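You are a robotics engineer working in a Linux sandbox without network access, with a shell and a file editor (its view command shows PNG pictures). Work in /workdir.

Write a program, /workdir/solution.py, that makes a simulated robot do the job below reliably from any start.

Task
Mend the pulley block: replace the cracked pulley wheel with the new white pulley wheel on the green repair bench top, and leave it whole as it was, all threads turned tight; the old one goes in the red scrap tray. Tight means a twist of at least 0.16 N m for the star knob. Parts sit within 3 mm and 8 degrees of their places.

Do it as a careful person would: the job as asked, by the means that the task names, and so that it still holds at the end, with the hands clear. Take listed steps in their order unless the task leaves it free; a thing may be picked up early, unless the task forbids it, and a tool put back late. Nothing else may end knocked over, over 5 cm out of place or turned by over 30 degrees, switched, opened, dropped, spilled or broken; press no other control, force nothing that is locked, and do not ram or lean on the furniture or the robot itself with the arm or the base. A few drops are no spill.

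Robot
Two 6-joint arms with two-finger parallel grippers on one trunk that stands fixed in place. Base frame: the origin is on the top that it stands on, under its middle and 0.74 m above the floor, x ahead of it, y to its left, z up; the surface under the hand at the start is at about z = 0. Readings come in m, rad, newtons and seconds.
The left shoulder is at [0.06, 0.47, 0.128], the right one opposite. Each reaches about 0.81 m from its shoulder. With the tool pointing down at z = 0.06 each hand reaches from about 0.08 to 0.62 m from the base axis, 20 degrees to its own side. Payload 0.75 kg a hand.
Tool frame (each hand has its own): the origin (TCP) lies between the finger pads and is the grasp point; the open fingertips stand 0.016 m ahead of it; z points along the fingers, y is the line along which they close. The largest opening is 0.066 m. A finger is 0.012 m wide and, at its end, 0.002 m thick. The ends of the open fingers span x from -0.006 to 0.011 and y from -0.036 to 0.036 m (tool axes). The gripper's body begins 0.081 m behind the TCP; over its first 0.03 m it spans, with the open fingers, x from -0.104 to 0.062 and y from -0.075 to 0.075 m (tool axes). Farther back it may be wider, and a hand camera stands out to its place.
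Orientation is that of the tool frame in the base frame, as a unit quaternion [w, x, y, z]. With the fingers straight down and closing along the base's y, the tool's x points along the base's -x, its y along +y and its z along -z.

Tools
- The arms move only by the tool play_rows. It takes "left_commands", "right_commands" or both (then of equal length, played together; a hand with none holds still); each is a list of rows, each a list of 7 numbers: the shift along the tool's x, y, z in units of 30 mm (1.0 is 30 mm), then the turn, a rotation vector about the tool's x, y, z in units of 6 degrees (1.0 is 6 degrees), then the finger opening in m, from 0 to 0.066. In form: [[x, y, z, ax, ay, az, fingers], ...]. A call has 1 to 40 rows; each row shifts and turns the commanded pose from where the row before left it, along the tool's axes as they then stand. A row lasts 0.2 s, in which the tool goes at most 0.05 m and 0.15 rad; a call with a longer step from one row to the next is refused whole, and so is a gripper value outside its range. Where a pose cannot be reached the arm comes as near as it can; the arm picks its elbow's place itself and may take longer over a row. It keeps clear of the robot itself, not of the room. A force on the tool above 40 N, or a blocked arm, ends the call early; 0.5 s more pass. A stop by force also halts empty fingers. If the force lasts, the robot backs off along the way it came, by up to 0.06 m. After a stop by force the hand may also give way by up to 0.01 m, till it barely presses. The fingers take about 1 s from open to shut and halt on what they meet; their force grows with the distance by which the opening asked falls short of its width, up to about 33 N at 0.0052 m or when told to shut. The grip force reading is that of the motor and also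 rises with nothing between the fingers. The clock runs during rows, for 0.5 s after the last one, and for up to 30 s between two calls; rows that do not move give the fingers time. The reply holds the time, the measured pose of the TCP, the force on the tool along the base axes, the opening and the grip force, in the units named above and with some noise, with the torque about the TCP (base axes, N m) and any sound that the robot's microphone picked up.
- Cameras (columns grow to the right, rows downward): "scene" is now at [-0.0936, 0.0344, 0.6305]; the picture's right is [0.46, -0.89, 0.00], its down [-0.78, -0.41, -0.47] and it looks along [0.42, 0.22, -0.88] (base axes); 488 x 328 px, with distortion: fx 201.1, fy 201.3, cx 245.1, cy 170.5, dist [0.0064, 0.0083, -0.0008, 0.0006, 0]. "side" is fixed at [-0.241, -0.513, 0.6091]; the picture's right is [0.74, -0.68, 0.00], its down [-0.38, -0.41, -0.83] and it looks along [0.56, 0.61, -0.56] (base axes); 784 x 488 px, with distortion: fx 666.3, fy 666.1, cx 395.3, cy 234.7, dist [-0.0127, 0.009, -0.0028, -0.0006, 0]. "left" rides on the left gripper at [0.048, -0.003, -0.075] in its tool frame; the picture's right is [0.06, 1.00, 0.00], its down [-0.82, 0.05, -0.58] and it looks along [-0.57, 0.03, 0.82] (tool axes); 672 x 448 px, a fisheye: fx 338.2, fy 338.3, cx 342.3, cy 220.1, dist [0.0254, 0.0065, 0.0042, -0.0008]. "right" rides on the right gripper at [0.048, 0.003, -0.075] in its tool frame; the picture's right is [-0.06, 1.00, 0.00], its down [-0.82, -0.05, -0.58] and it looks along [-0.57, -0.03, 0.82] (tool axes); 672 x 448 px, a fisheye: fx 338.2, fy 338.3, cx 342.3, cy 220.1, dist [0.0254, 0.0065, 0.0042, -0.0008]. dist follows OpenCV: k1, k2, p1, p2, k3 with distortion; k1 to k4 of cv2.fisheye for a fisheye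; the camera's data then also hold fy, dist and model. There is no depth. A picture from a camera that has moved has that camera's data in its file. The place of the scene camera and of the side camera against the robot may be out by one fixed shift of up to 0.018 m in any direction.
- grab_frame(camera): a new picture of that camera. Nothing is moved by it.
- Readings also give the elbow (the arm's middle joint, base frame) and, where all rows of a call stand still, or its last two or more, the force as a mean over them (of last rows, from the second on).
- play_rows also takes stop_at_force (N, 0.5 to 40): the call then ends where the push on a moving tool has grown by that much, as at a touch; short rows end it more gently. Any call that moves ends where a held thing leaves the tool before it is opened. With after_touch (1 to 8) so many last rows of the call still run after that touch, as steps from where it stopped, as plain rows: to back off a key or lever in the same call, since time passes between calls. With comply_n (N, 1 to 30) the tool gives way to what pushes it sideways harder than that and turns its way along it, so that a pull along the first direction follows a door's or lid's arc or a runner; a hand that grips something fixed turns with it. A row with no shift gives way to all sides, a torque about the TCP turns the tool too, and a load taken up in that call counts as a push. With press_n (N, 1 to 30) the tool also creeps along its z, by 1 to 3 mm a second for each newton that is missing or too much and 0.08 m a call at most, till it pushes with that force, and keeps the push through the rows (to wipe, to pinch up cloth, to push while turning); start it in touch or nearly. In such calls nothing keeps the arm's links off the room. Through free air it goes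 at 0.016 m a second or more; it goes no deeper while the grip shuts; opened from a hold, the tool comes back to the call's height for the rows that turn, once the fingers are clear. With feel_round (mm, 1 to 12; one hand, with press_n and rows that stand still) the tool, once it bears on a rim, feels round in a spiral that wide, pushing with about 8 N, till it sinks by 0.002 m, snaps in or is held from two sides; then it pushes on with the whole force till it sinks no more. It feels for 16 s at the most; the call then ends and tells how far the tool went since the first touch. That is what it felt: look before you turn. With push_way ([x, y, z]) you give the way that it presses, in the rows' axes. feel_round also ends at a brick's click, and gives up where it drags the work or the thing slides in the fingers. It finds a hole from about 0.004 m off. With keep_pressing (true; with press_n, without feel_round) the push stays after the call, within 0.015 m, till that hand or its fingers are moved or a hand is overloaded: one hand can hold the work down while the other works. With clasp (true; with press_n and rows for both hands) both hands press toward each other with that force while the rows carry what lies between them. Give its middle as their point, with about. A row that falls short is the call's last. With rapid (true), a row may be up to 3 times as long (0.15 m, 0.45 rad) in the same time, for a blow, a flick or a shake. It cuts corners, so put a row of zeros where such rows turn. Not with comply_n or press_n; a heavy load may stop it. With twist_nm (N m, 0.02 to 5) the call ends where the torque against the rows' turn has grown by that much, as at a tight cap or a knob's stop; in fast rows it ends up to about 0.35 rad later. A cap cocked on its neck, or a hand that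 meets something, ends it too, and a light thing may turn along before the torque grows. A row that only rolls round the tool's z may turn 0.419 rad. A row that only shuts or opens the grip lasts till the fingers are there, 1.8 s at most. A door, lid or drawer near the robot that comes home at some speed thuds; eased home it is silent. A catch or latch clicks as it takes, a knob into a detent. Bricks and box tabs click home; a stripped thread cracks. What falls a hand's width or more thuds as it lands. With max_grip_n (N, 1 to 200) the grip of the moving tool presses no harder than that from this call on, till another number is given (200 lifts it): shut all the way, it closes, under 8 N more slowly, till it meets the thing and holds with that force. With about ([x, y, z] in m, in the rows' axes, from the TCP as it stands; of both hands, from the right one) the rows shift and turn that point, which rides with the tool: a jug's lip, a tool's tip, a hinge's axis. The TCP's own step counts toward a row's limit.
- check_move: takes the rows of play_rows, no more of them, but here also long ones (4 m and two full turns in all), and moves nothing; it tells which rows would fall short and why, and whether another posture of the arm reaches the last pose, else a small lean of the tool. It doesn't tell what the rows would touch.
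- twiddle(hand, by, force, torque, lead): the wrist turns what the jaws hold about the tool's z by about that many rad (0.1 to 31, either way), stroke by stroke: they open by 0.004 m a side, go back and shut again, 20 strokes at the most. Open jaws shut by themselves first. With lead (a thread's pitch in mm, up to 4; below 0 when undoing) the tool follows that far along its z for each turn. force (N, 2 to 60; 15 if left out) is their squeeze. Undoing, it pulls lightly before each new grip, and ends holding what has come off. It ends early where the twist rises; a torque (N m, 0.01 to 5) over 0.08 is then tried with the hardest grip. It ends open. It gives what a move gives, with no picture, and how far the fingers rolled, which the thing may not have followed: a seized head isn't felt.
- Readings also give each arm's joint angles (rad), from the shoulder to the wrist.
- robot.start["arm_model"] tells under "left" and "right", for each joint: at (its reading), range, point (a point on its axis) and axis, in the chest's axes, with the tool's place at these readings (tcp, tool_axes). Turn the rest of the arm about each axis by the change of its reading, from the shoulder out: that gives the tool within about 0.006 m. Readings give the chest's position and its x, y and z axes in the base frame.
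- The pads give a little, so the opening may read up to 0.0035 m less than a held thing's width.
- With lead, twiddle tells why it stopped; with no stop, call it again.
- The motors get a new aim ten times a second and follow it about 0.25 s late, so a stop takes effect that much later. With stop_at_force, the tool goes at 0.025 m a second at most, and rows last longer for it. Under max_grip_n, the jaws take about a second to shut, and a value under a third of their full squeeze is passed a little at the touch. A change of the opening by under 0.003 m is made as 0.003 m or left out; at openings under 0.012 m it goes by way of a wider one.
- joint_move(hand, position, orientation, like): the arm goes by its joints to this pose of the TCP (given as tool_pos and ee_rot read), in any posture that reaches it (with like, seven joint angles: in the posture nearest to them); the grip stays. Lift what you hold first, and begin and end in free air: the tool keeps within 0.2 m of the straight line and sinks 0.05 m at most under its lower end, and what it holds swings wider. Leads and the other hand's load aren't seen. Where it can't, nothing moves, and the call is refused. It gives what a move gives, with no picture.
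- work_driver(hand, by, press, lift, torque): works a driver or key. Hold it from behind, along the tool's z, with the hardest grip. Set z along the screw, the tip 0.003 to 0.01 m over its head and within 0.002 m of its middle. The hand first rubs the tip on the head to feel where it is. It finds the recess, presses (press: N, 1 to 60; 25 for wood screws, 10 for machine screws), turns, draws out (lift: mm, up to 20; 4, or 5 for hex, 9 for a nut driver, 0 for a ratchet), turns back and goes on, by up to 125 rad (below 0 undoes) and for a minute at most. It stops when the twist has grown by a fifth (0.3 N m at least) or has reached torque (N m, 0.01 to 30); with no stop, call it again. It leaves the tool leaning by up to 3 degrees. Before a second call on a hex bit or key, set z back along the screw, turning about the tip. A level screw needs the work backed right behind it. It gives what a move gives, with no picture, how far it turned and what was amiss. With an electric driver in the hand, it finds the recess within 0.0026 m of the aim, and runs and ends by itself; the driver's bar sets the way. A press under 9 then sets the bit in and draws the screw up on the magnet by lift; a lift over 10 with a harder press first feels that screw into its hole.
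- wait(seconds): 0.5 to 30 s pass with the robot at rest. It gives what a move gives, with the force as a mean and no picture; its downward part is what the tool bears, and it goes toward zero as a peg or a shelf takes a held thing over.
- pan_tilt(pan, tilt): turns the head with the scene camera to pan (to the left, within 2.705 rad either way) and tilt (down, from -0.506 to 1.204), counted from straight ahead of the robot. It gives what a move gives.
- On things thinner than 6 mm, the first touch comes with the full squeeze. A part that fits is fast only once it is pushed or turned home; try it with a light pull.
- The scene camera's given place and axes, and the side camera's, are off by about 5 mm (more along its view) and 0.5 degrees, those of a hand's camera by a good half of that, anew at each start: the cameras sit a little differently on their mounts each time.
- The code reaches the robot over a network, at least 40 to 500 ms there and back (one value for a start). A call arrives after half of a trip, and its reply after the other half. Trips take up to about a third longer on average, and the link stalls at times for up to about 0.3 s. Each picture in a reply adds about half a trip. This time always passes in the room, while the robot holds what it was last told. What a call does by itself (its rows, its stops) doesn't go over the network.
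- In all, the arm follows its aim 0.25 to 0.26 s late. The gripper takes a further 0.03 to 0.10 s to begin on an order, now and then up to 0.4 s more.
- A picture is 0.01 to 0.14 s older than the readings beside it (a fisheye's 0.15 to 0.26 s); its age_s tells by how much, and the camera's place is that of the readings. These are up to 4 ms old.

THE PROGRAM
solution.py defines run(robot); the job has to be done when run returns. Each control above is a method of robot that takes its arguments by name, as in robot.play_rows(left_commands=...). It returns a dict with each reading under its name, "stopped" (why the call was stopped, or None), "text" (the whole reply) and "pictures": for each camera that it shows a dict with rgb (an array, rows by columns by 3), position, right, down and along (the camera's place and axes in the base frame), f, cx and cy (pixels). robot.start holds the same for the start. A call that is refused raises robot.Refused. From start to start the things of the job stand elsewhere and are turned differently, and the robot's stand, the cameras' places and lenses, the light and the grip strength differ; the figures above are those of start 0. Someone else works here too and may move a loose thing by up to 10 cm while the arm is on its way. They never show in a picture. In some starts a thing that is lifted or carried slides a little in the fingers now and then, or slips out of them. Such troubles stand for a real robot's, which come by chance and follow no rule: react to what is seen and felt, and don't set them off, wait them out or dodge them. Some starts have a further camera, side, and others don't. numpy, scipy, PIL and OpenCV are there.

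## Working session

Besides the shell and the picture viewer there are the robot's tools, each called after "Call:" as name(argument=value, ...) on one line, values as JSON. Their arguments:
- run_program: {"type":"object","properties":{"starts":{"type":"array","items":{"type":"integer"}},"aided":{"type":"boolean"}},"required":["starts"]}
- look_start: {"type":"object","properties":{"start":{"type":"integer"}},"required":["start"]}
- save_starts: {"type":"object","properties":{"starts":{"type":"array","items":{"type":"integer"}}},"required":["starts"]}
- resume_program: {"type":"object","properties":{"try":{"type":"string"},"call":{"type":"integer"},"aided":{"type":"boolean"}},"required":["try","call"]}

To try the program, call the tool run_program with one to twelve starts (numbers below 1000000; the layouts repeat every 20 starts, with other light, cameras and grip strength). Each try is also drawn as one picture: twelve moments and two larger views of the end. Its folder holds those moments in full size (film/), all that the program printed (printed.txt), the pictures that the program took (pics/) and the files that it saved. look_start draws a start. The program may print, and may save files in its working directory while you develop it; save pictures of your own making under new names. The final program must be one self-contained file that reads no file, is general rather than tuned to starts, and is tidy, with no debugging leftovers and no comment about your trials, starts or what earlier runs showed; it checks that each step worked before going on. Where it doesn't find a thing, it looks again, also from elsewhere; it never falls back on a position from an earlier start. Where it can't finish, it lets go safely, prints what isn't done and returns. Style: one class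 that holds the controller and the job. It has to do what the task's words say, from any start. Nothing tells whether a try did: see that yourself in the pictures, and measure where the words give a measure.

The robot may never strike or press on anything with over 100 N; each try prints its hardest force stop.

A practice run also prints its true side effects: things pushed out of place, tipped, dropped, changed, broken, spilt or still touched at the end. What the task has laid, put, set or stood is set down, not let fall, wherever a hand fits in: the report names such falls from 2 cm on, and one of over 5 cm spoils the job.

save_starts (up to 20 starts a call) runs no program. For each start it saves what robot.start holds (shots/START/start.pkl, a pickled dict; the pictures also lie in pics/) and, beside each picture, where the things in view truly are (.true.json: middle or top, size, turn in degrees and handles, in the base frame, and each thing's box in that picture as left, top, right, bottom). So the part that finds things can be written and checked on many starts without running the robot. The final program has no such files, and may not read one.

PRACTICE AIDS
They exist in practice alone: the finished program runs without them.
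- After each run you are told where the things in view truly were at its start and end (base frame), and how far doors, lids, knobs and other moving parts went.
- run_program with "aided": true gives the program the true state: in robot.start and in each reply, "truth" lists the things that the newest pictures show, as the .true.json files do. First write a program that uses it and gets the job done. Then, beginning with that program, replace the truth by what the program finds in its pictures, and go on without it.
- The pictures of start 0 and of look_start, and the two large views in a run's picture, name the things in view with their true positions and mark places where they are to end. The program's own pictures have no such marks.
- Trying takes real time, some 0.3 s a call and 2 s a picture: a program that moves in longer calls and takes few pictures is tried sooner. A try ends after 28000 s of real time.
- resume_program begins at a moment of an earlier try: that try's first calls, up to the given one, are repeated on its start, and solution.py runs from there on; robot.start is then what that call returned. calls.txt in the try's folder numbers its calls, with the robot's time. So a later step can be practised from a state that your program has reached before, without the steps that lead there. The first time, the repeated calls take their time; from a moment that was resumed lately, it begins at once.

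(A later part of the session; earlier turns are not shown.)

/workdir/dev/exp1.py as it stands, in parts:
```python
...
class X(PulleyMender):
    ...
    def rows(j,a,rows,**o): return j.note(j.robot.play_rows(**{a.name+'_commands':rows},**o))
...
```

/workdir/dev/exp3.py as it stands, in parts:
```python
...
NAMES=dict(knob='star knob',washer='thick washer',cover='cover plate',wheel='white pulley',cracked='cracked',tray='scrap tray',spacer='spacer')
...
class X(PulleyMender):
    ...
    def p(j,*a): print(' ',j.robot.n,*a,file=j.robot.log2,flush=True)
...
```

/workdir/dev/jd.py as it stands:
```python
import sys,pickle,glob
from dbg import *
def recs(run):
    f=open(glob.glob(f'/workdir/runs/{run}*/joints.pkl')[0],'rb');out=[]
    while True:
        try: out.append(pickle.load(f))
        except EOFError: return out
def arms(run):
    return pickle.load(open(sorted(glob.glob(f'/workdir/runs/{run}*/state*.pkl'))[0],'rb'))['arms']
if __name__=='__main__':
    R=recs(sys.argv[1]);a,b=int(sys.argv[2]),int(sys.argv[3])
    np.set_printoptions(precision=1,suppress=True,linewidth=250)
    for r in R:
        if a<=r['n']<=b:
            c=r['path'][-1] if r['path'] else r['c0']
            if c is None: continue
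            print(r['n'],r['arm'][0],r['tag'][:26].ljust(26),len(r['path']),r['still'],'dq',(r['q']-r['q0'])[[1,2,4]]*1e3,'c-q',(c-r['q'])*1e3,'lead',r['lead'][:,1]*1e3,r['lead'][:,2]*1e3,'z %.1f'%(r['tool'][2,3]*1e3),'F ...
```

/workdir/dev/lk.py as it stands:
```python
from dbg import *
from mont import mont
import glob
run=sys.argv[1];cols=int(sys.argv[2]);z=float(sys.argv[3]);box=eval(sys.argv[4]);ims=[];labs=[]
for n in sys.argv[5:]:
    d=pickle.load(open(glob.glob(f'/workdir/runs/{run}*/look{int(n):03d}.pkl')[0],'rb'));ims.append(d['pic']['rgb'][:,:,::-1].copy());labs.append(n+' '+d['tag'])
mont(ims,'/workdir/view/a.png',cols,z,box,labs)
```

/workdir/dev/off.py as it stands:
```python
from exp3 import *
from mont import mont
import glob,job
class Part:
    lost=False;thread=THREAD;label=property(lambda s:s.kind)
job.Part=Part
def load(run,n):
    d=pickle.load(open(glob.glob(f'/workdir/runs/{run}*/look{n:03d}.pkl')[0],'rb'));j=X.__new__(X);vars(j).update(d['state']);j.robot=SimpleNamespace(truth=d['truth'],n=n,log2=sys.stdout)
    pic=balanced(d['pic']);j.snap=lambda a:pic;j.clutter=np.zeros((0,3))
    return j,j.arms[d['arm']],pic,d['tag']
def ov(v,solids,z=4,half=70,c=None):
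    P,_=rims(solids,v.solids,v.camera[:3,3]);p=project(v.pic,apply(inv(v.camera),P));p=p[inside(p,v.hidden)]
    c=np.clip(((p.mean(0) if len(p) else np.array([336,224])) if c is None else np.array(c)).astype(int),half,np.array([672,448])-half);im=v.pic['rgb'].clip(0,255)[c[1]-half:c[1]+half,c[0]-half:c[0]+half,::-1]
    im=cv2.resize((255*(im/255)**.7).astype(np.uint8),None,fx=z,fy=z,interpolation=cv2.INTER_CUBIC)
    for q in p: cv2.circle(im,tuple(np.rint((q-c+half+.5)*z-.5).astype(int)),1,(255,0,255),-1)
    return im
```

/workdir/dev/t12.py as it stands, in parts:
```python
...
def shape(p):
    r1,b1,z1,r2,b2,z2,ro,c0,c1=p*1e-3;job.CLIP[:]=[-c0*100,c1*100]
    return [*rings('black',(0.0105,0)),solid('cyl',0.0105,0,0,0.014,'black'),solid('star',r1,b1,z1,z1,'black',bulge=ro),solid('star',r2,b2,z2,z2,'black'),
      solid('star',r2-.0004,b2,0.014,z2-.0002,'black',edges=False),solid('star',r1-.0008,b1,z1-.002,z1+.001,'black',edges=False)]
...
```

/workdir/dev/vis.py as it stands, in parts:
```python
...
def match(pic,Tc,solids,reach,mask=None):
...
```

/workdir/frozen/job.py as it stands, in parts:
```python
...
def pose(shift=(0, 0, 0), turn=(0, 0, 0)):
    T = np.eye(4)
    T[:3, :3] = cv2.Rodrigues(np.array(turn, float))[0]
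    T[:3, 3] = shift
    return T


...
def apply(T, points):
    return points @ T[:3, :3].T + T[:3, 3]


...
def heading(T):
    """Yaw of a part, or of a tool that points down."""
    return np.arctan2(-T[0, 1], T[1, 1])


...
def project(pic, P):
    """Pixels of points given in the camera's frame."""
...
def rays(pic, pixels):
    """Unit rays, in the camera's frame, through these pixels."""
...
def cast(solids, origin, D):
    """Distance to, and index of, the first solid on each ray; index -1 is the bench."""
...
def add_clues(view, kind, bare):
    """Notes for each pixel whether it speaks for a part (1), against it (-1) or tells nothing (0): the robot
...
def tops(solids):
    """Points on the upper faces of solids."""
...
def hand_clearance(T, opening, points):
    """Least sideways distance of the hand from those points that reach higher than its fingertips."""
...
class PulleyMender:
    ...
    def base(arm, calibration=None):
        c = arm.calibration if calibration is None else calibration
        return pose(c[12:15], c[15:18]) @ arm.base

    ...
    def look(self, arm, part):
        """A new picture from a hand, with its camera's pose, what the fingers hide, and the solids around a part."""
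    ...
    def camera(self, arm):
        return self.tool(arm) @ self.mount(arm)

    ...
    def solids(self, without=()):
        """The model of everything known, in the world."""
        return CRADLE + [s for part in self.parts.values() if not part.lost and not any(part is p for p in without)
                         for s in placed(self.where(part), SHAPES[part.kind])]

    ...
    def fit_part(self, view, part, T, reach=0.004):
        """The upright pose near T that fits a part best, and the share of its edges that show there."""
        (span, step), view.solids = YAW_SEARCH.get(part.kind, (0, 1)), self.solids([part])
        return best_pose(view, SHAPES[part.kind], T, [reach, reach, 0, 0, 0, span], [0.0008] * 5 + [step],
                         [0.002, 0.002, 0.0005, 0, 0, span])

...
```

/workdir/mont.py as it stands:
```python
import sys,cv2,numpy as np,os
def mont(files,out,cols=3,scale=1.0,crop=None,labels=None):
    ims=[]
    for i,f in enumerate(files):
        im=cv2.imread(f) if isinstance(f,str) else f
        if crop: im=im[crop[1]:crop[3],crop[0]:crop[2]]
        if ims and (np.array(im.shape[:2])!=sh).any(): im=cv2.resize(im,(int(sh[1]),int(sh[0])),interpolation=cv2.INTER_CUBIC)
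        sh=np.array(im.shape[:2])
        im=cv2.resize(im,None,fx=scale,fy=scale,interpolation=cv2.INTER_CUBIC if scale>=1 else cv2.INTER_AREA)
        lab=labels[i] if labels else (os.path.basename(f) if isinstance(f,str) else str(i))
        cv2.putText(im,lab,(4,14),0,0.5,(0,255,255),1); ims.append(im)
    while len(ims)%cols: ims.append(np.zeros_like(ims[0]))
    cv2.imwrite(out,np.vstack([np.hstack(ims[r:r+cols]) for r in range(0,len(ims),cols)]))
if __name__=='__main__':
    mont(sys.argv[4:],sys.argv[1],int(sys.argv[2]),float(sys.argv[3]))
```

```bash
cd /workdir && grep -h -B1 -A3 "pull error" runs/0{13,14,15,16,17,24}*/log.txt | grep -E "pull error|fast" | awk '{$1="";printf "%s |", $0; if ($0 ~ /fast/) print ""}' | sort | uniq -c | sort -k5,5n | head -120
```

```text
      1  pull error -0.3 F -3.4 | fast False |
      1  pull error -0.3 F -3.7 | fast False |
      1  pull error -0.4 F -2.6 | fast False |
      1  pull error -0.6 F -3.9 | fast False |
      1  pull error -0.7 F -4.2 | fast False |
      1  pull error -0.8 F -4.2 | fast False |
      1  pull error -0.9 F -3.2 | fast False |
      1  pull error -0.9 F -4.3 | fast False |
      1  pull error -1.1 F -3.7 | fast False |
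      1  pull error -1.1 F -4.1 | fast False |
      1  pull error -1.7 F -3.7 | fast False |
      1  pull error -2.0 F -3.9 | fast False |
      1  pull error -2.3 F -3.3 | fast False |
      1  pull error -3.1 F -0.2 | fast False |
      1  pull error 0.1 F -2.2 | fast False |
      1  pull error 0.1 F -2.9 | fast False |
      1  pull error 0.3 F -4.2 | fast False |
      1  pull error 0.4 F -3.2 | fast False |
      1  pull error 0.4 F -3.7 | fast False |
      1  pull error 0.4 F -3.9 | fast False |
      1  pull error 0.5 F -0.9 | fast False |
      1  pull error 0.5 F -2.2 | fast False |
      1  pull error 0.5 F -3.3 | fast False |
      1  pull error 0.5 F -3.9 | fast False |
      1  pull error 0.6 F -2.4 | fast False |
      1  pull error 0.8 F -3.7 | fast False |
      1  pull error 0.9 F -3.6 | fast False |
      1  pull error 1.3 F -3.9 | fast False |
      1  pull error 1.4 F -3.0 | fast False |
      1  pull error 1.5 F -2.2 | fast False |
      1  pull error 1.5 F -3.9 | fast False |
      1  pull error 1.6 F -3.7 | fast False |
      1  pull error 1.7 F -2.8 | fast False |
      1  pull error 1.7 F -3.1 | fast False |
      1  pull error 1.9 F -3.6 | fast False |
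      1  pull error 2.1 F -3.4 | fast False |
      1  pull error 2.2 F -4.3 | fast False |
      1  pull error 2.3 F -8.0 | pull error -0.1 F 7.2 | fast True |
      1  pull error 2.8 F -11.6 | pull error -0.1 F 0.4 | fast True |
      1  pull error 2.8 F -2.9 | fast False |
      1  pull error 3.0 F -10.4 | pull error -1.2 F -3.7 | fast True |
      1  pull error 3.0 F -3.7 | fast False |
      1  pull error 3.1 F -3.8 | fast False |
      1  pull error 3.2 F -12.6 | pull error 0.1 F 2.7 | fast True |
      1  pull error 3.2 F -12.7 | pull error 0.0 F 4.5 | fast True |
      1  pull error 3.4 F -2.5 | fast False |
      1  pull error 3.4 F -9.9 | pull error -0.5 F 5.4 | fast True |
      1  pull error 3.5 F -12.5 | pull error -0.2 F 6.1 | fast True |
      1  pull error 3.6 F -1.1 | pull error -0.7 F 1.6 | fast True |
      1  pull error 3.6 F -10.4 | pull error -0.2 F -1.8 | fast True |
      1  pull error 3.6 F -10.4 | pull error -0.6 F -3.0 | fast True |
      1  pull error 3.8 F -10.0 | pull error -0.2 F 6.2 | fast True |
      1  pull error 3.8 F -14.7 | pull error 0.0 F 2.4 | fast True |
      1  pull error 3.9 F -12.7 | pull error -0.1 F 2.2 | fast True |
      1  pull error 3.9 F -9.8 | pull error 0.0 F 0.5 | fast True |
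      1  pull error 3.9 F -9.8 | pull error 0.1 F 6.1 | fast True |
      1  pull error 4.0 F -3.1 | pull error -1.0 F 0.3 | fast True |
      1  pull error 4.1 F -13.4 | pull error -0.1 F 5.2 | fast True |
      1  pull error 4.1 F -3.4 | pull error -0.1 F 10.9 | fast True |
      1  pull error 4.2 F -11.1 | pull error -0.2 F -0.9 | fast True |
      1  pull error 4.2 F -13.9 | pull error -0.2 F -0.3 | fast True |
      1  pull error 4.3 F -13.4 | pull error -0.2 F 5.5 | fast True |
      1  pull error 4.3 F -3.2 | pull error 0.5 F 5.9 | fast True |
      1  pull error 4.3 F -9.2 | pull error -0.1 F 2.7 | fast True |
      1  pull error 4.3 F -9.3 | pull error -0.2 F -0.4 | fast True |
      1  pull error 4.5 F -10.0 | pull error -0.1 F -1.0 | fast True |
      1  pull error 4.5 F -15.2 | pull error -0.0 F 1.9 | fast True |
      1  pull error 4.6 F -0.9 | pull error 0.1 F 4.5 | fast True |
      1  pull error 4.6 F -1.3 | pull error -0.5 F 0.5 | fast True |
      1  pull error 4.6 F -15.2 | pull error -0.1 F -1.0 | fast True |
      1  pull error 4.7 F -11.7 | pull error -0.2 F -4.7 | fast True |
      1  pull error 4.8 F -14.3 | pull error 0.1 F 4.3 | fast True |
      1  pull error 5.0 F -9.1 | pull error 0.1 F 5.7 | fast True |
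```

```bash
cd /workdir && for s in 70 71; do echo == $s; grep -E "DROP|LYING|FOUND|FAILED|places|stands|stray|tipped|CHECK|LOST|FREE|locate|gripped" runs/024_start$s/log.txt | sed 's/  */ /g' | cut -c1-170; cat runs/024_start$s/printed.txt | tail -22 | cut -c1-200; done
```

```text
== 70
 25 CHECKPOINT 0 prepare [] clock 58.6 wall 92
 27 locate knob True [ 0.5 -42.97 70.91] change [ 0.5 0.13 -0.09 -2.32] [0.61, 0.91]
 46 gripped knob [-1.26 0. 24.52] tcp [ 0.2 -44.14 104.6 ] w 0.0346 F [-1.3, 2.9, -0.3] q6 2.6
 48 DROP knob 66
 49 LOST knob [ 27.83 34.96 117.03] stopped: the held thing left the tool (test)
 49 FREE HANDS
 57 places 3 [[123.0, -35.0, 16.0], [-224.0, -81.0, 34.0], [-194.0, -53.0, 52.0]]
 63 LYING knob views 3 overlap 0.87 middle [117.75 -37.57 20. ] tilt 35 az 136 low -2.8 cpu 0.2 TRUTH [([-6, 43, 83], 0), ([111, -38, 13], 0)]
 63 stands free False
 69 picked stray, lean 17 tcp [119.44 -40.13 72.54] w 0.0397 F [0.8, -1.6, -3.4] q6 0.29
 74 tipped out, lean 17 tcp [-158.19 128.57 72.94] w 0.0597 F [0.2, 0.0, -4.5] q6 1.59
 80 places 3 [[-275.0, -119.0, 4.0], [-250.0, -80.0, 34.0], [-232.0, -44.0, 58.0]]
 85 LYING knob views 2 overlap 0.62 middle [-254.82 -61.42 110. ] tilt 174 az 163 low 101.7 cpu 0.1 TRUTH [([-6, 43, 83], 0), ([-158, 137, 18], 90)]
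 85 stands free False
 105 picked stray, lean 0 tcp [-305.1 -148.3 192.42] w 0.054 F [-0.5, 2.3, 0.1] q6 1.33
 105 SEARCH FAILED the fingers did not get down round the knob [([-6, 43, 83], 0), ([-158, 137, 18], 90)]
 105 FREE HANDS
 111 places 1 [[-141.0, 143.0, 4.0], [320.0, 460.0, 94.0], [-168.0, 113.0, 82.0]]
 117 LYING knob views 3 overlap 0.67 middle [-149.6 133. 20. ] tilt 79 az -93 low 0.4 cpu 0.2 TRUTH [([-6, 43, 83], 0), ([-158, 137, 18], 90)]
 117 stands free False
 124 picked stray, lean 0 tcp [-150.87 128.88 70.55] w 0.0265 F [0.5, 0.1, -3.5] q6 -0.17
 129 tipped out, lean 35 tcp [-163.96 126.03 81.88] w 0.0462 F [1.6, -0.1, -2.2] q6 -1.53
 135 places 3 [[-273.0, -121.0, 4.0], [-250.0, -83.0, 34.0], [-162.0, 126.0, 22.0]]
 140 LYING knob views 2 overlap 0.61 middle [-254.07 -57.68 106. ] tilt 180 az -67 low 99.5 cpu 0.1 TRUTH [([-6, 43, 83], 0), ([-171, 127, 18], 90)]
 140 stands free False
 160 picked stray, lean 1 tcp [-308.91 -146.87 193.25] w 0.054 F [0.5, -0.5, -0.1] q6 1.32
 160 SEARCH FAILED the fingers did not get down round the knob [([-6, 43, 83], 0), ([-171, 127, 18], 90)]
 160 FREE HANDS
 166 places 1 [[-156.0, 129.0, 4.0], [317.0, 460.0, 94.0], [-184.0, 100.0, 88.0]]
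 172 LYING knob views 3 overlap 0.70 middle [-164.7 123.93 20. ] tilt 73 az -156 low 0.2 cpu 0.2 TRUTH [([-6, 43, 83], 0), ([-171, 127, 18], 90)]
 172 stands free False
 179 LOST knob [-147.98 131.03 57.32] None
 179 picked stray, lean 0 tcp [-162.85 124.95 69.2 ] w 0.0 F [0.3, 1.1, -3.9] q6 1.91
 179 SEARCH FAILED the knob slipped out of the fingers [([-6, 43, 83], 0), ([-203, 169, 18], 90)]
 179 FREE HANDS
 187 places 3 [[-227.0, -68.0, 46.0], [-243.0, -109.0, 16.0], [-221.0, -30.0, 64.0]]
 192 LYING knob views 2 overlap 0.49 middle [-244.7 -69.97 84. ] tilt 166 az 9 low 73.1 cpu 0.1 TRUTH [([-6, 43, 83], 0), ([-203, 169, 18], 90)]
 195 places 1 [[313.0, 458.0, 94.0], [-190.0, 172.0, 4.0], [-211.0, 138.0, 88.0]]
 201 SEARCH FAILED a place is out of reach of the left arm [([-6, 43, 83], 0), ([-203, 169, 18], 90)]
Trying again, because the knob slipped out of the fingers.
Trying again, because the fingers did not get down round the knob.
Trying again, because the fingers did not get down round the knob.
Trying again, because the knob slipped out of the fingers.
Trying again, because a place is out of reach of the left arm.
Traceback (most recent call last):
  File "solution.py", line 7, in run
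    drops(j,range(4),int(abs(robot.start['left_tool_pos'][0])*1e4),0.04,0.07,last=4)
    ~~~~~^^^^^^^^^^^^^^^^^^^^^^^^^^^^^^^^^^^^^^^^^^^^^^^^^^^^^^^^^^^^^^^^^^^^^^^^^^^
  File "/workdir/frozen/drop.py", line 31, in drops
    j.persist(step,part)
    ~~~~~~~~~^^^^^^^^^^^
  File "/workdir/frozen/exp3.py", line 36, in persist
    super().persist(step,*part);j.done=getattr(j,'done',-1)+1
    ~~~~~~~~~~~~~~~^^^^^^^^^^^^
  File "/workdir/frozen/job.py", line 1718, in persist
    raise RuntimeError('that went wrong five times')
RuntimeError: that went wrong five times
== 71
 25 CHECKPOINT 0 prepare [] clock 61.2 wall 95
 27 locate knob True [ -0.05 -42.93 71.05] change [-0.05 0.17 0.05 0.48] [0.63, 0.95]
 49 gripped knob [-0.94 0. 24.82] tcp [ 0.28 -43.74 104.9 ] w 0.0346 F [-0.4, 1.6, 0.1] q6 2.6
 51 DROP knob 62
 52 LOST knob [-62.83 -22. 72.49] stopped: the held thing left the tool (test)
 52 FREE HANDS
 61 places 3 [[-54.0, -29.0, 16.0], [-269.0, -169.0, 4.0], [-235.0, -142.0, 28.0]]
 61 LYING knob views 3 overlap 0.81 middle [-50.76 -28.8 20. ] tilt 25 az -66 low -3.0 cpu 0.1 TRUTH [([-1, 45, 84], 0), ([-53, -25, 14], 0)]
 61 stands free False
 72 picked stray, lean 2 tcp [-58.78 -39.28 50.36] w 0.0538 F [-0.3, 2.0, 3.3] q6 0.09
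 72 SEARCH FAILED the left arm was stopped in row 4 (left hand): the force on the tool passed its limit at 47 N (the readings are from after the stop); the commanded pose
 72 FREE HANDS
 81 places 3 [[-54.0, -28.0, 16.0], [-265.0, -166.0, 4.0], [-4.0, -213.0, 4.0]]
 81 LYING knob views 3 overlap 0.83 middle [-51.28 -26.76 20. ] tilt 38 az 115 low -2.6 cpu 0.1 TRUTH [([-1, 44, 84], 0), ([-53, -25, 14], 0)]
 81 stands free False
 101 picked stray, lean 2 tcp [-61.08 -37.9 43.36] w 0.053 F [-10.5, 10.0, 31.4] q6 0.1
 101 SEARCH FAILED the fingers did not get down round the knob [([-1, 44, 84], 0), ([-54, -26, 14], 5)]
 101 FREE HANDS
 110 places 3 [[-55.0, -29.0, 22.0], [-273.0, -165.0, 4.0], [-236.0, -142.0, 28.0]]
 116 LYING knob views 3 overlap 0.83 middle [-53.61 -29.16 20. ] tilt 18 az -99 low -2.7 cpu 0.1 TRUTH [([-1, 44, 84], 0), ([-55, -26, 14], 0)]
 116 stands free False
 121 picked stray, lean 17 tcp [-52.81 -29.41 70.62] w 0.0397 F [0.5, -0.6, -3.1] q6 1.36
 126 tipped out, lean 25 tcp [142.86 175.02 80.17] w 0.0598 F [1.2, -0.1, -4.5] q6 0.2
 132 places 3 [[138.0, 165.0, 22.0], [181.0, -75.0, 88.0]]
 132 LYING knob views 3 overlap 0.82 middle [138. 165.68 16. ] tilt 154 az -48 low 1.9 cpu 0.2 TRUTH [([-1, 44, 84], 0), ([135, 169, 14], 0)]
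 132 stands free False
 138 picked stray, lean 0 tcp [140.74 161.24 65.98] w 0.0386 F [0.4, 0.4, -3.2] q6 -0.31
 143 tipped out, lean 35 tcp [136.83 171.88 76.7 ] w 0.0586 F [0.4, -1.0, -3.3] q6 0.05
 149 places 3 [[131.0, 185.0, 16.0], [181.0, -75.0, 88.0]]
 149 LYING knob views 3 overlap 0.83 middle [131.2 186.83 16. ] tilt 66 az 142 low -3.7 cpu 0.1 TRUTH [([-1, 44, 84], 0), ([132, 187, 16], 60)]
 149 stands free False
 157 picked stray, lean 18 tcp [132.66 185.5 68.73] w 0.0397 F [0.6, 0.6, -4.1] q6 -0.29
 162 tipped out, lean 35 tcp [142.56 176.84 74.94] w 0.0598 F [0.0, -0.1, -3.8] q6 0.7
 168 places 3 [[143.0, 179.0, 22.0], [181.0, -66.0, 94.0]]
 168 LYING knob views 3 overlap 0.82 middle [144.03 177.03 16. ] tilt 156 az -35 low 2.4 cpu 0.1 TRUTH [([-1, 44, 84], 0), ([140, 181, 14], 0)]
 168 stands free False
 173 picked stray, lean 18 tcp [148.62 173.63 62.99] w 0.0394 F [0.0, -0.5, -4.2] q6 -0.1
 178 tipped out, lean 35 tcp [136.98 173.5 77.78] w 0.0583 F [0.3, -1.2, -4.1] q6 -0.02
 184 places 3 [[131.0, 172.0, 16.0], [183.0, -75.0, 88.0]]
 184 LYING knob views 3 overlap 0.82 middle [128.2 173.98 17. ] tilt 69 az 168 low -2.8 cpu 0.2 TRUTH [([-1, 44, 84], 0), ([131, 176, 16], 60)]
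 184 stands free False
 190 picked stray, lean 35 tcp [120.4 174.81 63.36] w 0.0394 F [1.0, 0.2, -4.3] q6 -1.99
 195 tipped out, lean 35 tcp [139.55 173.2 79.81] w 0.0593 F [0.6, -0.1, -3.5] q6 -0.06
 195 SEARCH FAILED the knob does not come to stand on the bench [([-1, 44, 84], 0), ([137, 180, 14], 0)]
 195 FREE HANDS
 203 places 3 [[140.0, 176.0, 22.0], [181.0, -78.0, 88.0]]
 203 LYING knob views 3 overlap 0.82 middle [138.77 176.27 20. ] tilt 54 az 163 low -0.5 cpu 0.2 TRUTH [([-1, 44, 84], 0), ([137, 180, 14], 0)]
 203 stands free False
 210 picked stray, lean 18 tcp [139.83 175.62 70.82] w 0.0367 F [1.0, -0.6, -4.6] q6 0.33
 215 tipped out, lean 35 tcp [144.53 176.78 70.53] w 0.0565 F [1.4, -0.5, -4.3] q6 0.69
 221 places 3 [[140.0, 167.0, 16.0], [181.0, -75.0, 88.0]]
 221 LYING knob views 3 overlap 0.83 middle [145.52 167.2 17. ] tilt 65 az 17 low -2.7 cpu 0.2 TRUTH [([-1, 44, 84], 0), ([137, 169, 16], 60)]
 221 stands free False
 227 picked stray, lean 18 tcp [150.58 168.38 64.7 ] w 0.0398 F [2.0, -0.5, -3.7] q6 0.63
 232 tipped out, lean 35 tcp [136.82 174.57 80.86] w 0.0593 F [1.6, 1.0, -3.6] q6 -0.04
 238 places 3 [[131.0, 176.0, 22.0], [181.0, -75.0, 88.0]]
 238 LYING knob views 3 overlap 0.82 middle [131.95 176.27 21. ] tilt 23 az -61 low -2.0 cpu 0.1 TRUTH [([-1, 44, 84], 0), ([129, 180, 14], 0)]
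 239 locate knob True [131.07 176.6 -0.13] change [ -0.88 0.33 -0.13 147.75] [0.81, 0.81]
 239 stands free True
 239 FOUND knob [131.07 176.6 -0.13] [([-1, 44, 84], 0), ([129, 180, 14], 0)]
 241 locate knob True [132.1 177.02 -0.12] change [ 1.03 0.42 0.01 -2.25] [0.95, 0.95, 0.0, 0.0]
 244 gripped knob [ 0.92 0. 24.19] tcp [131.13 175.22 24.09] w 0.0349 F [0.7, -1.1, 0.4] q6 -0.4
 252 locate knob True [-112.42 -7.5 0.46] change [ 0.53 -0.95 0.46 1049.9 ] [0.93, 0.94]
 252 CHECKPOINT 1 lay_aside ['knob'] clock 547.0 wall 902
 254 locate knob True [ 0.43 42.6 71.02] change [ 0.43 -0.5 0.02 1.92] [0.91]
 273 gripped knob [ 0.21 0. 24.34] tcp [ 0.22 42.91 104.41] w 0.0346 F [0.6, -1.0, 0.7] q6 2.6
 275 DROP knob 61
 276 LOST knob [-67.3 53.69 78.24] stopped: the held thing left the tool (test)
 276 FREE HANDS
 285 places 3 [[-56.0, 51.0, 22.0], [-265.0, -180.0, 4.0], [-237.0, -150.0, 22.0]]
 285 LYING knob views 3 overlap 0.82 middle [-52.97 51.42 23. ] tilt 21 az -131 low 0.1 cpu 0.1 TRUTH [([-56, 54, 14], 0), ([-113, -6, 14], 0)]
 286 locate knob True [-53.51 51.86 0.13] change [ -0.54 0.44 0.13 -222.14] [0.95, 0.95]
 286 stands free True
 286 FOUND knob [-53.51 51.86 0.13] [([-56, 54, 14], 0), ([-113, -6, 14], 0)]
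 288 locate knob True [-54.06 51.67 0.27] change [ -0.55 -0.19 0.14 -10.02] [0.86, 0.86, 0.0]
 298 FREE HANDS
 303 locate knob True [-53.96 51.52 0.1 ] change [ 0.11 -0.15 -0.18 5.05] [0.85, 0.86, 0.0]
 313 FREE HANDS
 318 locate knob True [-53.96 51.54 0.26] change [-0. 0.02 0.16 -6.05] [0.86, 0.87, 0.0]
 328 FREE HANDS
 333 locate knob True [-54.03 51.74 0.3 ] change [-0.07 0.2 0.04 -0.25] [0.86, 0.85, 0.0]
Trying again, because the knob slipped out of the fingers.
Trying again, because the left arm was stopped in row 4 (left hand): the force on the tool passed its limit at 48 N (the readings are from after the stop); the commanded pose is now the measured one.
Trying again, because the left arm was stopped in row 3 (left hand): the force on the tool passed its limit at 51 N (the readings are from after the stop); the commanded pose is now the measured one.
Trying again, because the left arm was stopped in row 4 (left hand): the force on the tool passed its limit at 44 N (the readings are from after the stop); the commanded pose is now the measured one.
Trying again, because the left arm was stopped in row 4 (left hand): the force on the tool passed its limit at 54 N (the readings are from after the stop); the commanded pose is now the measured one.
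Traceback (most recent call last):
  File "solution.py", line 7, in run
    drops(j,range(4),int(abs(robot.start['left_tool_pos'][0])*1e4),0.04,0.07,last=4)
    ~~~~~^^^^^^^^^^^^^^^^^^^^^^^^^^^^^^^^^^^^^^^^^^^^^^^^^^^^^^^^^^^^^^^^^^^^^^^^^^^
  File "/workdir/frozen/drop.py", line 31, in drops
    j.persist(step,part)
    ~~~~~~~~~^^^^^^^^^^^
  File "/workdir/frozen/exp3.py", line 36, in persist
    super().persist(step,*part);j.done=getattr(j,'done',-1)+1
    ~~~~~~~~~~~~~~~^^^^^^^^^^^^
  File "/workdir/frozen/job.py", line 1718, in persist
    raise RuntimeError('that went wrong five times')
RuntimeError: that went wrong five times
```

```bash
cd /workdir/dev && python jd.py 024_start71 62 72 | cut -c1-50,150-260;python jd.py 024_start71 286 300 | cut -c1-50,150-260; cat > /tmp/a.py <<'E'
from off import *
from jd import recs
R={r['n']:r for r in recs('024_start71')}
j,a,pic,tag=load('024_start71',288)
pts=tops(j.solids([p for p in j.parts.values() if p.kind=='knob' and not p.seated]))
for n in (65,66,67,68,69,70,71,72,100,101,289,290,291,292,293,294,295,296,297,298):
    if n in R:
        r=R[n];T=r['tool'];print(n,r['tag'],np.round(T[:3,3]*1e3,1),'yaw',round(np.degrees(heading(T))),'x axis',np.round(T[:3,0],2),'w',r['w'],'clear %.1f'%(1e3*hand_clearance(T,r['w'],pts)),r['F'],r['M'])
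E
python /tmp/a.py 2>&1 || PYTHONPATH=. python /tmp/a.py; ls /workdir/runs/024_start71/film | head -20; head -20 dbg.py
```

```text
62 l play:move:travel           14 2 dq [ 140.9  -, -0.7, 2.3]
63 l play:move:settle           1 1 dq [ 14.1  33..2, 15.2]
64 l play:move:settle           1 1 dq [ 2.2  0.8  14.4]
65 l play:move:settle           1 1 dq [ 1.4 -1.6  12.6]
66 l play:move:settle           1 1 dq [ 0.1  0.   11.8]
67 l play:move:settle           1 1 dq [ 0.  0. -0.0]
68 l play:move:settle           1 1 dq [0. 0. 0.] 
69 l play:move:settle           1 1 dq [0. 0. 0.] 
70 l play:move:settle           1 1 dq [ 0.1  0.   12.1]
71 l play:move:settle           1 1 dq [-0. -0.  0.6]
72 l play:move:lower_round      3 2 dq [  4.8  24..0, 3.3]
287 l play:move:travel           12 2 dq [ 158.3  0.5, -0.1, 2.7]
289 l play:move:settle           1 1 dq [ 10.9  14, 2.0, 13.5]
290 l play:move:settle           1 1 dq [ 0.4  0.80.2, 12.8]
291 l play:move:settle           1 1 dq [-0.5  1.40.3, 14.1]
292 l play:move:settle           1 1 dq [ 0.1  0. .3, 14.1]
293 l play:move:settle           1 1 dq [-0.  0.  , 13.4]
294 l play:move:settle           1 1 dq [ 0.1  0.10.3, 14.1]
295 l play:move:settle           1 1 dq [-0.   0.30.7, 13.1]
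296 l play:move:settle           1 1 dq [0. 0. 0.].7]
297 l play:move:settle           1 1 dq [-0.3  1. .4, 13.1]
298 l play:move:lower_round      3 2 dq [ -0.4  12, 1.6, -1.8]
299 l play:grip:free_hands       1 1 dq [ 0.2 -1.4.6, 1.1]
300 l play:move:rise             7 2 dq [-119.1 -10.3, -0.2, -2.6]
Traceback (most recent call last):
  File "/tmp/a.py", line 1, in <module>
    from off import *
ModuleNotFoundError: No module named 'off'
00_0s.png
01_22s.png
02_61s.png
03_88s.png
04_123s.png
05_159s.png
06_226s.png
07_284s.png
08_358s.png
09_451s.png
10_629s.png
11_721s.png
import sys,pickle,time,copy,numpy as np,cv2
sys.path[:0]=['/workdir','/workdir/dev']
from job import *
np.set_printoptions(precision=2,suppress=True,linewidth=200)
class Spy:
    """counts calls, keeps texts"""
    def __init__(s,robot,n=0): s.r=robot;s.n=n;s.start=robot.start;s.Refused=robot.Refused;s.truth=None;s.log=open('texts.txt','w');s.log2=open('log.txt','w');s.jl=open('joints.pkl','wb')
    def __getattr__(s,k):
        f=getattr(s.r,k)
        def g(**a):
            r=f(**a);s.n+=1
            if 'truth' in r: s.truth=r['truth']
            t=[l for l in r['text'].split('\n') if not l.startswith(('left_','right_','chest','head','clock','taken','truth')) and 'joints allow' not in l]
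            s.log.write(f"{s.n} {k} {({x:y for x,y in a.items() if 'commands' not in x})} t={r.get('clock')} stopped={r['stopped']} {t}\n");s.log.flush()
            return r
        return g
def state(j): return {k:v for k,v in vars(j).items() if k not in('robot',) and not callable(v)}
def draw(pic,Tc,solids,edges=None,z=2,box=None):
    im=cv2.resize(pic['rgb'][:,:,::-1],None,fx=z,fy=z,interpolation=cv2.INTER_CUBIC);o=Tc[:3,3]
    for s in solids:Traceback (most recent call last):
  File "/tmp/a.py", line 1, in <module>
    from off import *
  File "/workdir/dev/off.py", line 1, in <module>
    from exp3 import *
  File "/workdir/dev/exp3.py", line 1, in <module>
    from dbg import *
  File "/workdir/dev/dbg.py", line 1, in <module>
    import sys,pickle,time,copy,numpy as np,cv2
ModuleNotFoundError: No module named 'cv2'
```

```bash
cd /workdir/dev && echo $PYTHONPATH; cp /tmp/a.py t_a.py; python t_a.py
```

```text
65 play:move:settle [-52.8 -35.1  58.8] yaw -66 x axis [-0.4   0.92 -0.01] w 0.0535 clear 0.0 [-5.9, 3.4, 12.6] [0.14, -0.54, 0.14]
66 play:move:settle [-52.7 -35.1  58.7] yaw -66 x axis [-0.4   0.92 -0.01] w 0.0535 clear 0.0 [-4.8, 2.9, 11.8] [0.01, -0.5, 0.1]
67 play:move:settle [-52.8 -35.1  58.7] yaw -66 x axis [-0.4   0.92 -0.01] w 0.0535 clear 0.0 [-3.7, 3.4, 13.0] [0.0, -0.46, 0.11]
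68 play:move:settle [-52.8 -35.1  58.7] yaw -66 x axis [-0.4   0.92 -0.01] w 0.0535 clear 0.0 [-4.1, 1.8, 12.4] [0.0, -0.44, 0.09]
69 play:move:settle [-52.8 -35.1  58.7] yaw -66 x axis [-0.4   0.92 -0.01] w 0.0535 clear 0.0 [-3.8, 2.0, 11.6] [-0.05, -0.44, 0.1]
70 play:move:settle [-52.8 -35.1  58.7] yaw -66 x axis [-0.4   0.92 -0.01] w 0.0535 clear 0.0 [-3.8, 2.4, 12.1] [0.02, -0.47, 0.12]
71 play:move:settle [-52.8 -35.1  58.7] yaw -66 x axis [-0.4   0.92 -0.01] w 0.0535 clear 0.0 [-3.6, 2.5, 12.6] [0.02, -0.49, 0.09]
72 play:move:lower_round [-58.8 -39.3  50.4] yaw -65 x axis [-0.42  0.91 -0.03] w 0.0538 clear 0.0 [-0.3, 2.0, 3.3] [-0.11, -0.15, 0.07]
100 play:move:settle [-61.  -37.9  43.4] yaw -65 x axis [-0.42  0.91 -0.03] w 0.053 clear 0.0 [-10.7, 10.7, 31.4] [0.49, -0.96, 0.41]
101 play:move:settle [-61.1 -37.9  43.4] yaw -65 x axis [-0.42  0.91 -0.03] w 0.053 clear 0.0 [-10.5, 10.0, 31.4] [0.44, -0.99, 0.4]
289 play:move:settle [-55.9  50.4  55.9] yaw -82 x axis [-0.14  0.99 -0.  ] w 0.0492 clear 0.0 [-2.1, 2.0, 13.5] [0.23, -0.27, 0.04]
290 play:move:settle [-55.8  50.   55.6] yaw -82 x axis [-0.14  0.99 -0.  ] w 0.0491 clear 0.0 [-3.2, -0.2, 12.8] [0.19, -0.3, 0.04]
291 play:move:settle [-55.9  50.   55.5] yaw -82 x axis [-0.14  0.99 -0.  ] w 0.0491 clear 0.0 [-2.9, -0.3, 14.1] [0.16, -0.26, 0.04]
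292 play:move:settle [-55.9  50.   55.4] yaw -82 x axis [-0.14  0.99 -0.  ] w 0.0491 clear 0.0 [-2.8, 0.3, 14.1] [0.16, -0.29, 0.04]
293 play:move:settle [-56.   50.   55.4] yaw -82 x axis [-0.14  0.99 -0.  ] w 0.0491 clear 0.0 [-2.7, -0.2, 13.4] [0.18, -0.28, 0.01]
294 play:move:settle [-56.   50.   55.3] yaw -82 x axis [-0.14  0.99 -0.  ] w 0.0491 clear 0.0 [-3.4, -0.3, 14.1] [0.18, -0.28, -0.01]
295 play:move:settle [-56.2  49.9  55.3] yaw -82 x axis [-0.14  0.99 -0.  ] w 0.0491 clear 0.0 [-3.2, -0.7, 13.1] [0.2, -0.29, 0.04]
296 play:move:settle [-56.2  49.9  55.3] yaw -82 x axis [-0.14  0.99 -0.  ] w 0.0491 clear 0.0 [-3.4, 0.0, 13.7] [0.17, -0.26, 0.01]
297 play:move:settle [-56.3  50.1  55.1] yaw -82 x axis [-0.14  0.99 -0.  ] w 0.0491 clear 0.0 [-2.5, 0.4, 13.1] [0.2, -0.26, 0.01]
298 play:move:lower_round [-58.9  46.4  52.3] yaw -81 x axis [-0.16  0.99 -0.03] w 0.0496 clear 0.0 [-0.5, 1.6, -1.8] [-0.14, 0.0, 0.06]
```

```bash
cd /workdir/dev && cat > cases.py <<'E'
"""groups of look_round views from drop runs, with the truth"""
from off import *
import re,os
def groups(run):
    out=[]
    for d in sorted(glob.glob(f'/workdir/runs/{run}*')):
        name=os.path.basename(d);looks=sorted(int(f[-7:-4]) for f in glob.glob(d+'/look*.pkl'))
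        for l in open(d+'/log.txt'):
            m=re.match(r'\s*(\d+) LYING (\w+) views (\d)',l)
            if m: out.append((name,m[2],[n for n in looks if n<=int(m[1])][-int(m[3]):]))
    return out
def case(name,kind,ns):
    views=[]
    for n in ns:
        j,a,pic,tag=load(name,n);part=next(p for p in j.parts.values() if p.lost)
        views.append(add_clues(j.look(a,part),kind,j.bare))
    tr=[(apply(j.base(j.main),np.array(t['centre'])),t) for t in j.robot.truth if NAMES[kind] in t['name'] and 'centre' in t]
    return j,part,views,tr
def crop(v,place,half=55,z=2,solids=None,clue=False):
    c=np.clip(project(v.pic,apply(inv(v.camera),place)).astype(int),half,np.array([672,448])-half);s=np.s_[c[1]-half:c[1]+half,c[0]-half:c[0]+half]
    im=(255*(v.pic['rgb'].clip(0,255)[s][...,::-1]/255)**.6).astype(np.uint8) if not clue else np.dstack([((v.clues[s]+1)*127).astype(np.uint8)]*3)
    im=cv2.resize(im,None,fx=z,fy=z,interpolation=cv2.INTER_CUBIC)
    if solids:
        g=np.stack(np.meshgrid((np.arange(2*half*z)+.5)/z-.5+c[0]-half,(np.arange(2*half*z)+.5)/z-.5+c[1]-half),-1)
        m=(cast(solids,v.camera[:3,3],rays(v.pic,g.reshape(-1,2))@v.camera[:3,:3].T)[1]>=0).reshape(g.shape[:2]).astype(np.uint8)
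        im[m>cv2.erode(m,np.ones((3,3)))]=(255,0,255)
    return im
if __name__=='__main__':
    G=groups('024');rows=[]
    for g in G:
        if len(g[2])<3: continue
        j,part,views,tr=case(*g);c,t=min(tr,key=lambda x:x[0][2] if abs(x[0][0]+113)>3 else 9)
        print(g,np.round(c*1e3),t['tilt'],t['yaw'],[round(j.fit_part(v,part,pose((*c[:2],0)),0.008)[1],2) for v in views])
        rows.append(np.hstack([crop(v,c) for v in views]+[crop(v,c,clue=True) for v in views]))
    cv2.imwrite('/workdir/view/a.png',np.vstack([rows[i] for i in (0,1,2,3,6,7,8)]))
E
python cases.py
```

```text
('024_start70', 'knob', [59, 61, 63]) [111. -38.  13.] 0 52.0 [np.float64(0.82), np.float64(0.85), np.float64(0.86)]
('024_start70', 'knob', [113, 115, 117]) [-158.  137.   18.] 90 125.0 [np.float64(0.33), np.float64(0.26), np.float64(0.29)]
('024_start70', 'knob', [168, 170, 172]) [-171.  127.   18.] 90 59.0 [np.float64(0.29), np.float64(0.37), np.float64(0.36)]
('024_start71', 'knob', [57, 59, 61]) [-53. -25.  14.] 0 83.0 [np.float64(0.82), np.float64(0.9), np.float64(0.87)]
('024_start71', 'knob', [77, 79, 81]) [-53. -25.  14.] 0 83.0 [np.float64(0.86), np.float64(0.85), np.float64(0.88)]
('024_start71', 'knob', [112, 114, 116]) [-55. -26.  14.] 0 83.0 [np.float64(0.89), np.float64(0.86), np.float64(0.89)]
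('024_start71', 'knob', [128, 130, 132]) [135. 169.  14.] 0 90.0 [np.float64(0.84), np.float64(0.96), np.float64(0.93)]
('024_start71', 'knob', [145, 147, 149]) [132. 187.  16.] 60 97.0 [np.float64(0.25), np.float64(0.41), np.float64(0.36)]
('024_start71', 'knob', [164, 166, 168]) [140. 181.  14.] 0 -177.0 [np.float64(0.82), np.float64(0.89), np.float64(0.88)]
('024_start71', 'knob', [180, 182, 184]) [131. 176.  16.] 60 -152.0 [np.float64(0.26), np.float64(0.49), np.float64(0.34)]
('024_start71', 'knob', [199, 201, 203]) [137. 180.  14.] 0 -5.0 [np.float64(0.88), np.float64(0.88), np.float64(0.8)]
('024_start71', 'knob', [217, 219, 221]) [137. 169.  16.] 60 68.0 [np.float64(0.24), np.float64(0.26), np.float64(0.36)]
('024_start71', 'knob', [234, 236, 238]) [129. 180.  14.] 0 8.0 [np.float64(0.93), np.float64(0.88), np.float64(0.77)]
('024_start71', 'knob', [281, 283, 285]) [-113.   -6.   14.] 0 15.0 [np.float64(0.91), np.float64(0.85), np.float64(0.88)]
```

View /workdir/view/a.png

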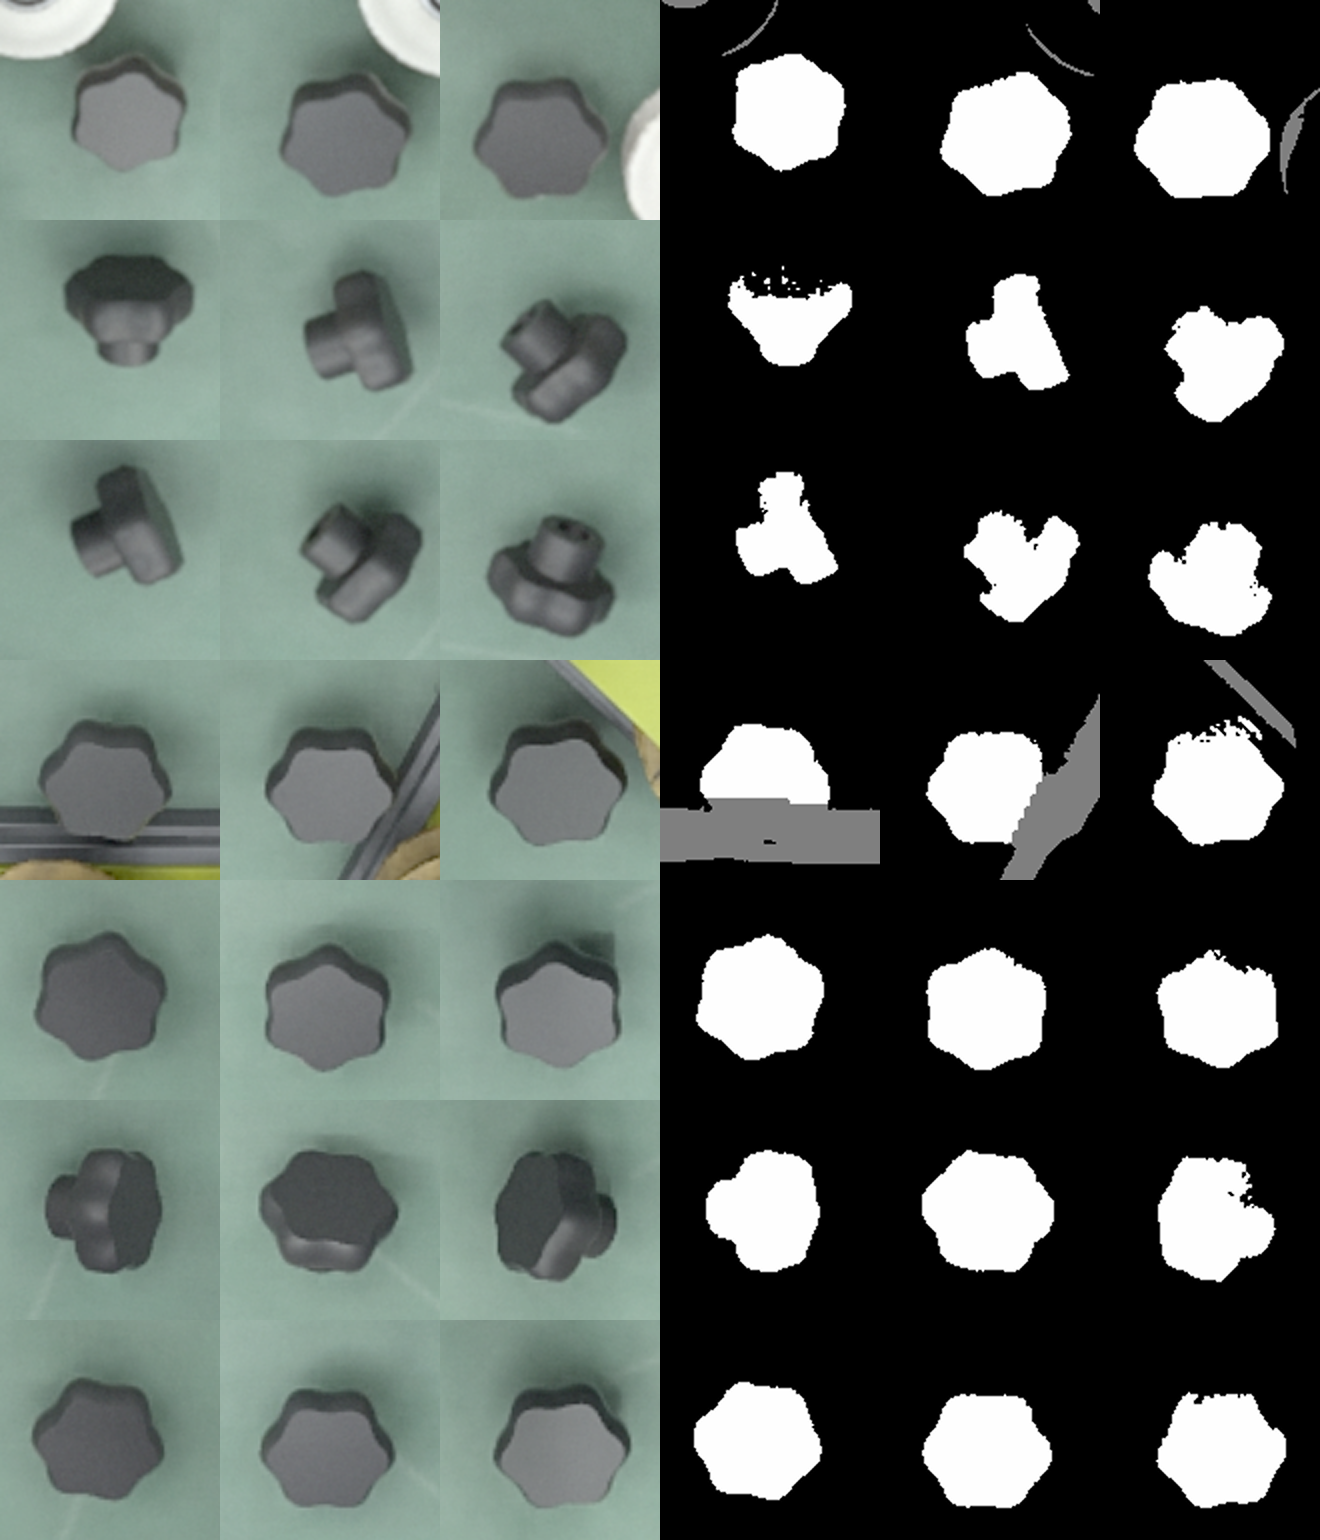

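```bash
cd /workdir/dev && python lk.py 024_start70 3 0.7 "None" 76 78 80 83 85 113 && echo ok
```

```text
ok
```

View /workdir/view/a.png

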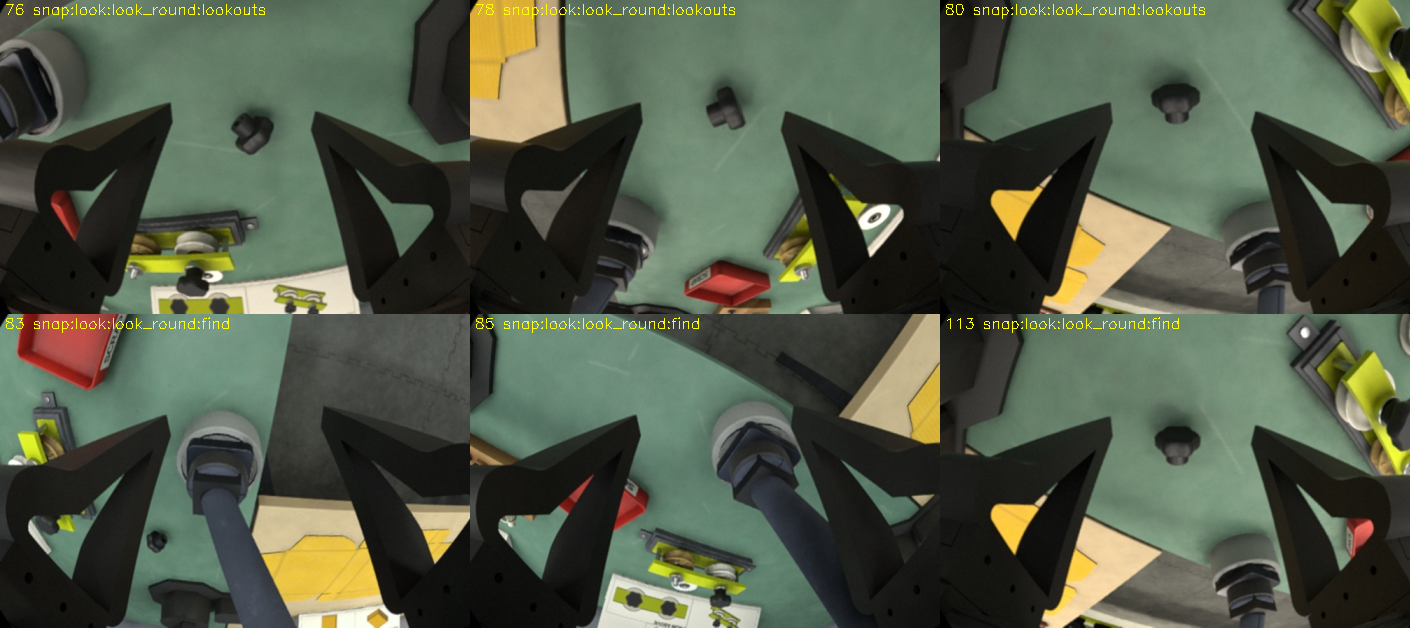

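View /workdir/start0/pics/000_side.png

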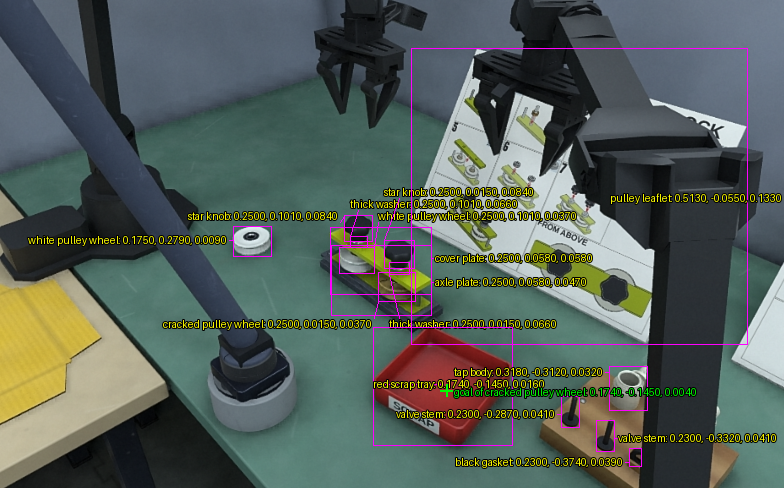

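```bash
cd /workdir/dev && python - <<'E'
import re,glob,collections,numpy as np
S=collections.defaultdict(list)
for d in sorted(glob.glob('/workdir/runs/01[3-7]*')):
    for l in open(d+'/log.txt'):
        m=re.match(r'\s*(\d+) (locate) ([a-z ]+?) (True |False )?\[(.*?)\] change \[(.*?)\].*\[(.*)\]$',l)
        if m:
            n,k,p,ok,pos,ch,sh=m.groups();sh=[float(x) for x in sh.split(',') if x.strip()] or [0]
            z=float(pos.split()[2]);S[p+(' seated' if z>20 else '')].append(max(sh[-4:]))
for k,v in S.items(): print(k,len(v),np.sort(v)[:8],np.median(v))
E
```

```text
knob seated 70 [0.5  0.51 0.51 0.51 0.51 0.51 0.52 0.52] 0.78
knob 72 [0.1  0.2  0.23 0.25 0.26 0.27 0.28 0.29] 0.745
washer 68 [0.   0.23 0.25 0.3  0.31 0.33 0.35 0.38] 0.805
cover 30 [0.63 0.64 0.8  0.82 0.82 0.82 0.82 0.82] 0.85
spacer 32 [0.   0.   0.   0.2  0.27 0.64 0.69 0.7 ] 0.86
tray 13 [0.69 0.73 0.76 0.76 0.77 0.8  0.8  0.82] 0.8
cracked wheel 24 [0.   0.   0.09 0.09 0.09 0.1  0.75 0.86] 0.88
new wheel 16 [0.84 0.9  0.91 0.92 0.93 0.93 0.93 0.94] 0.94
```

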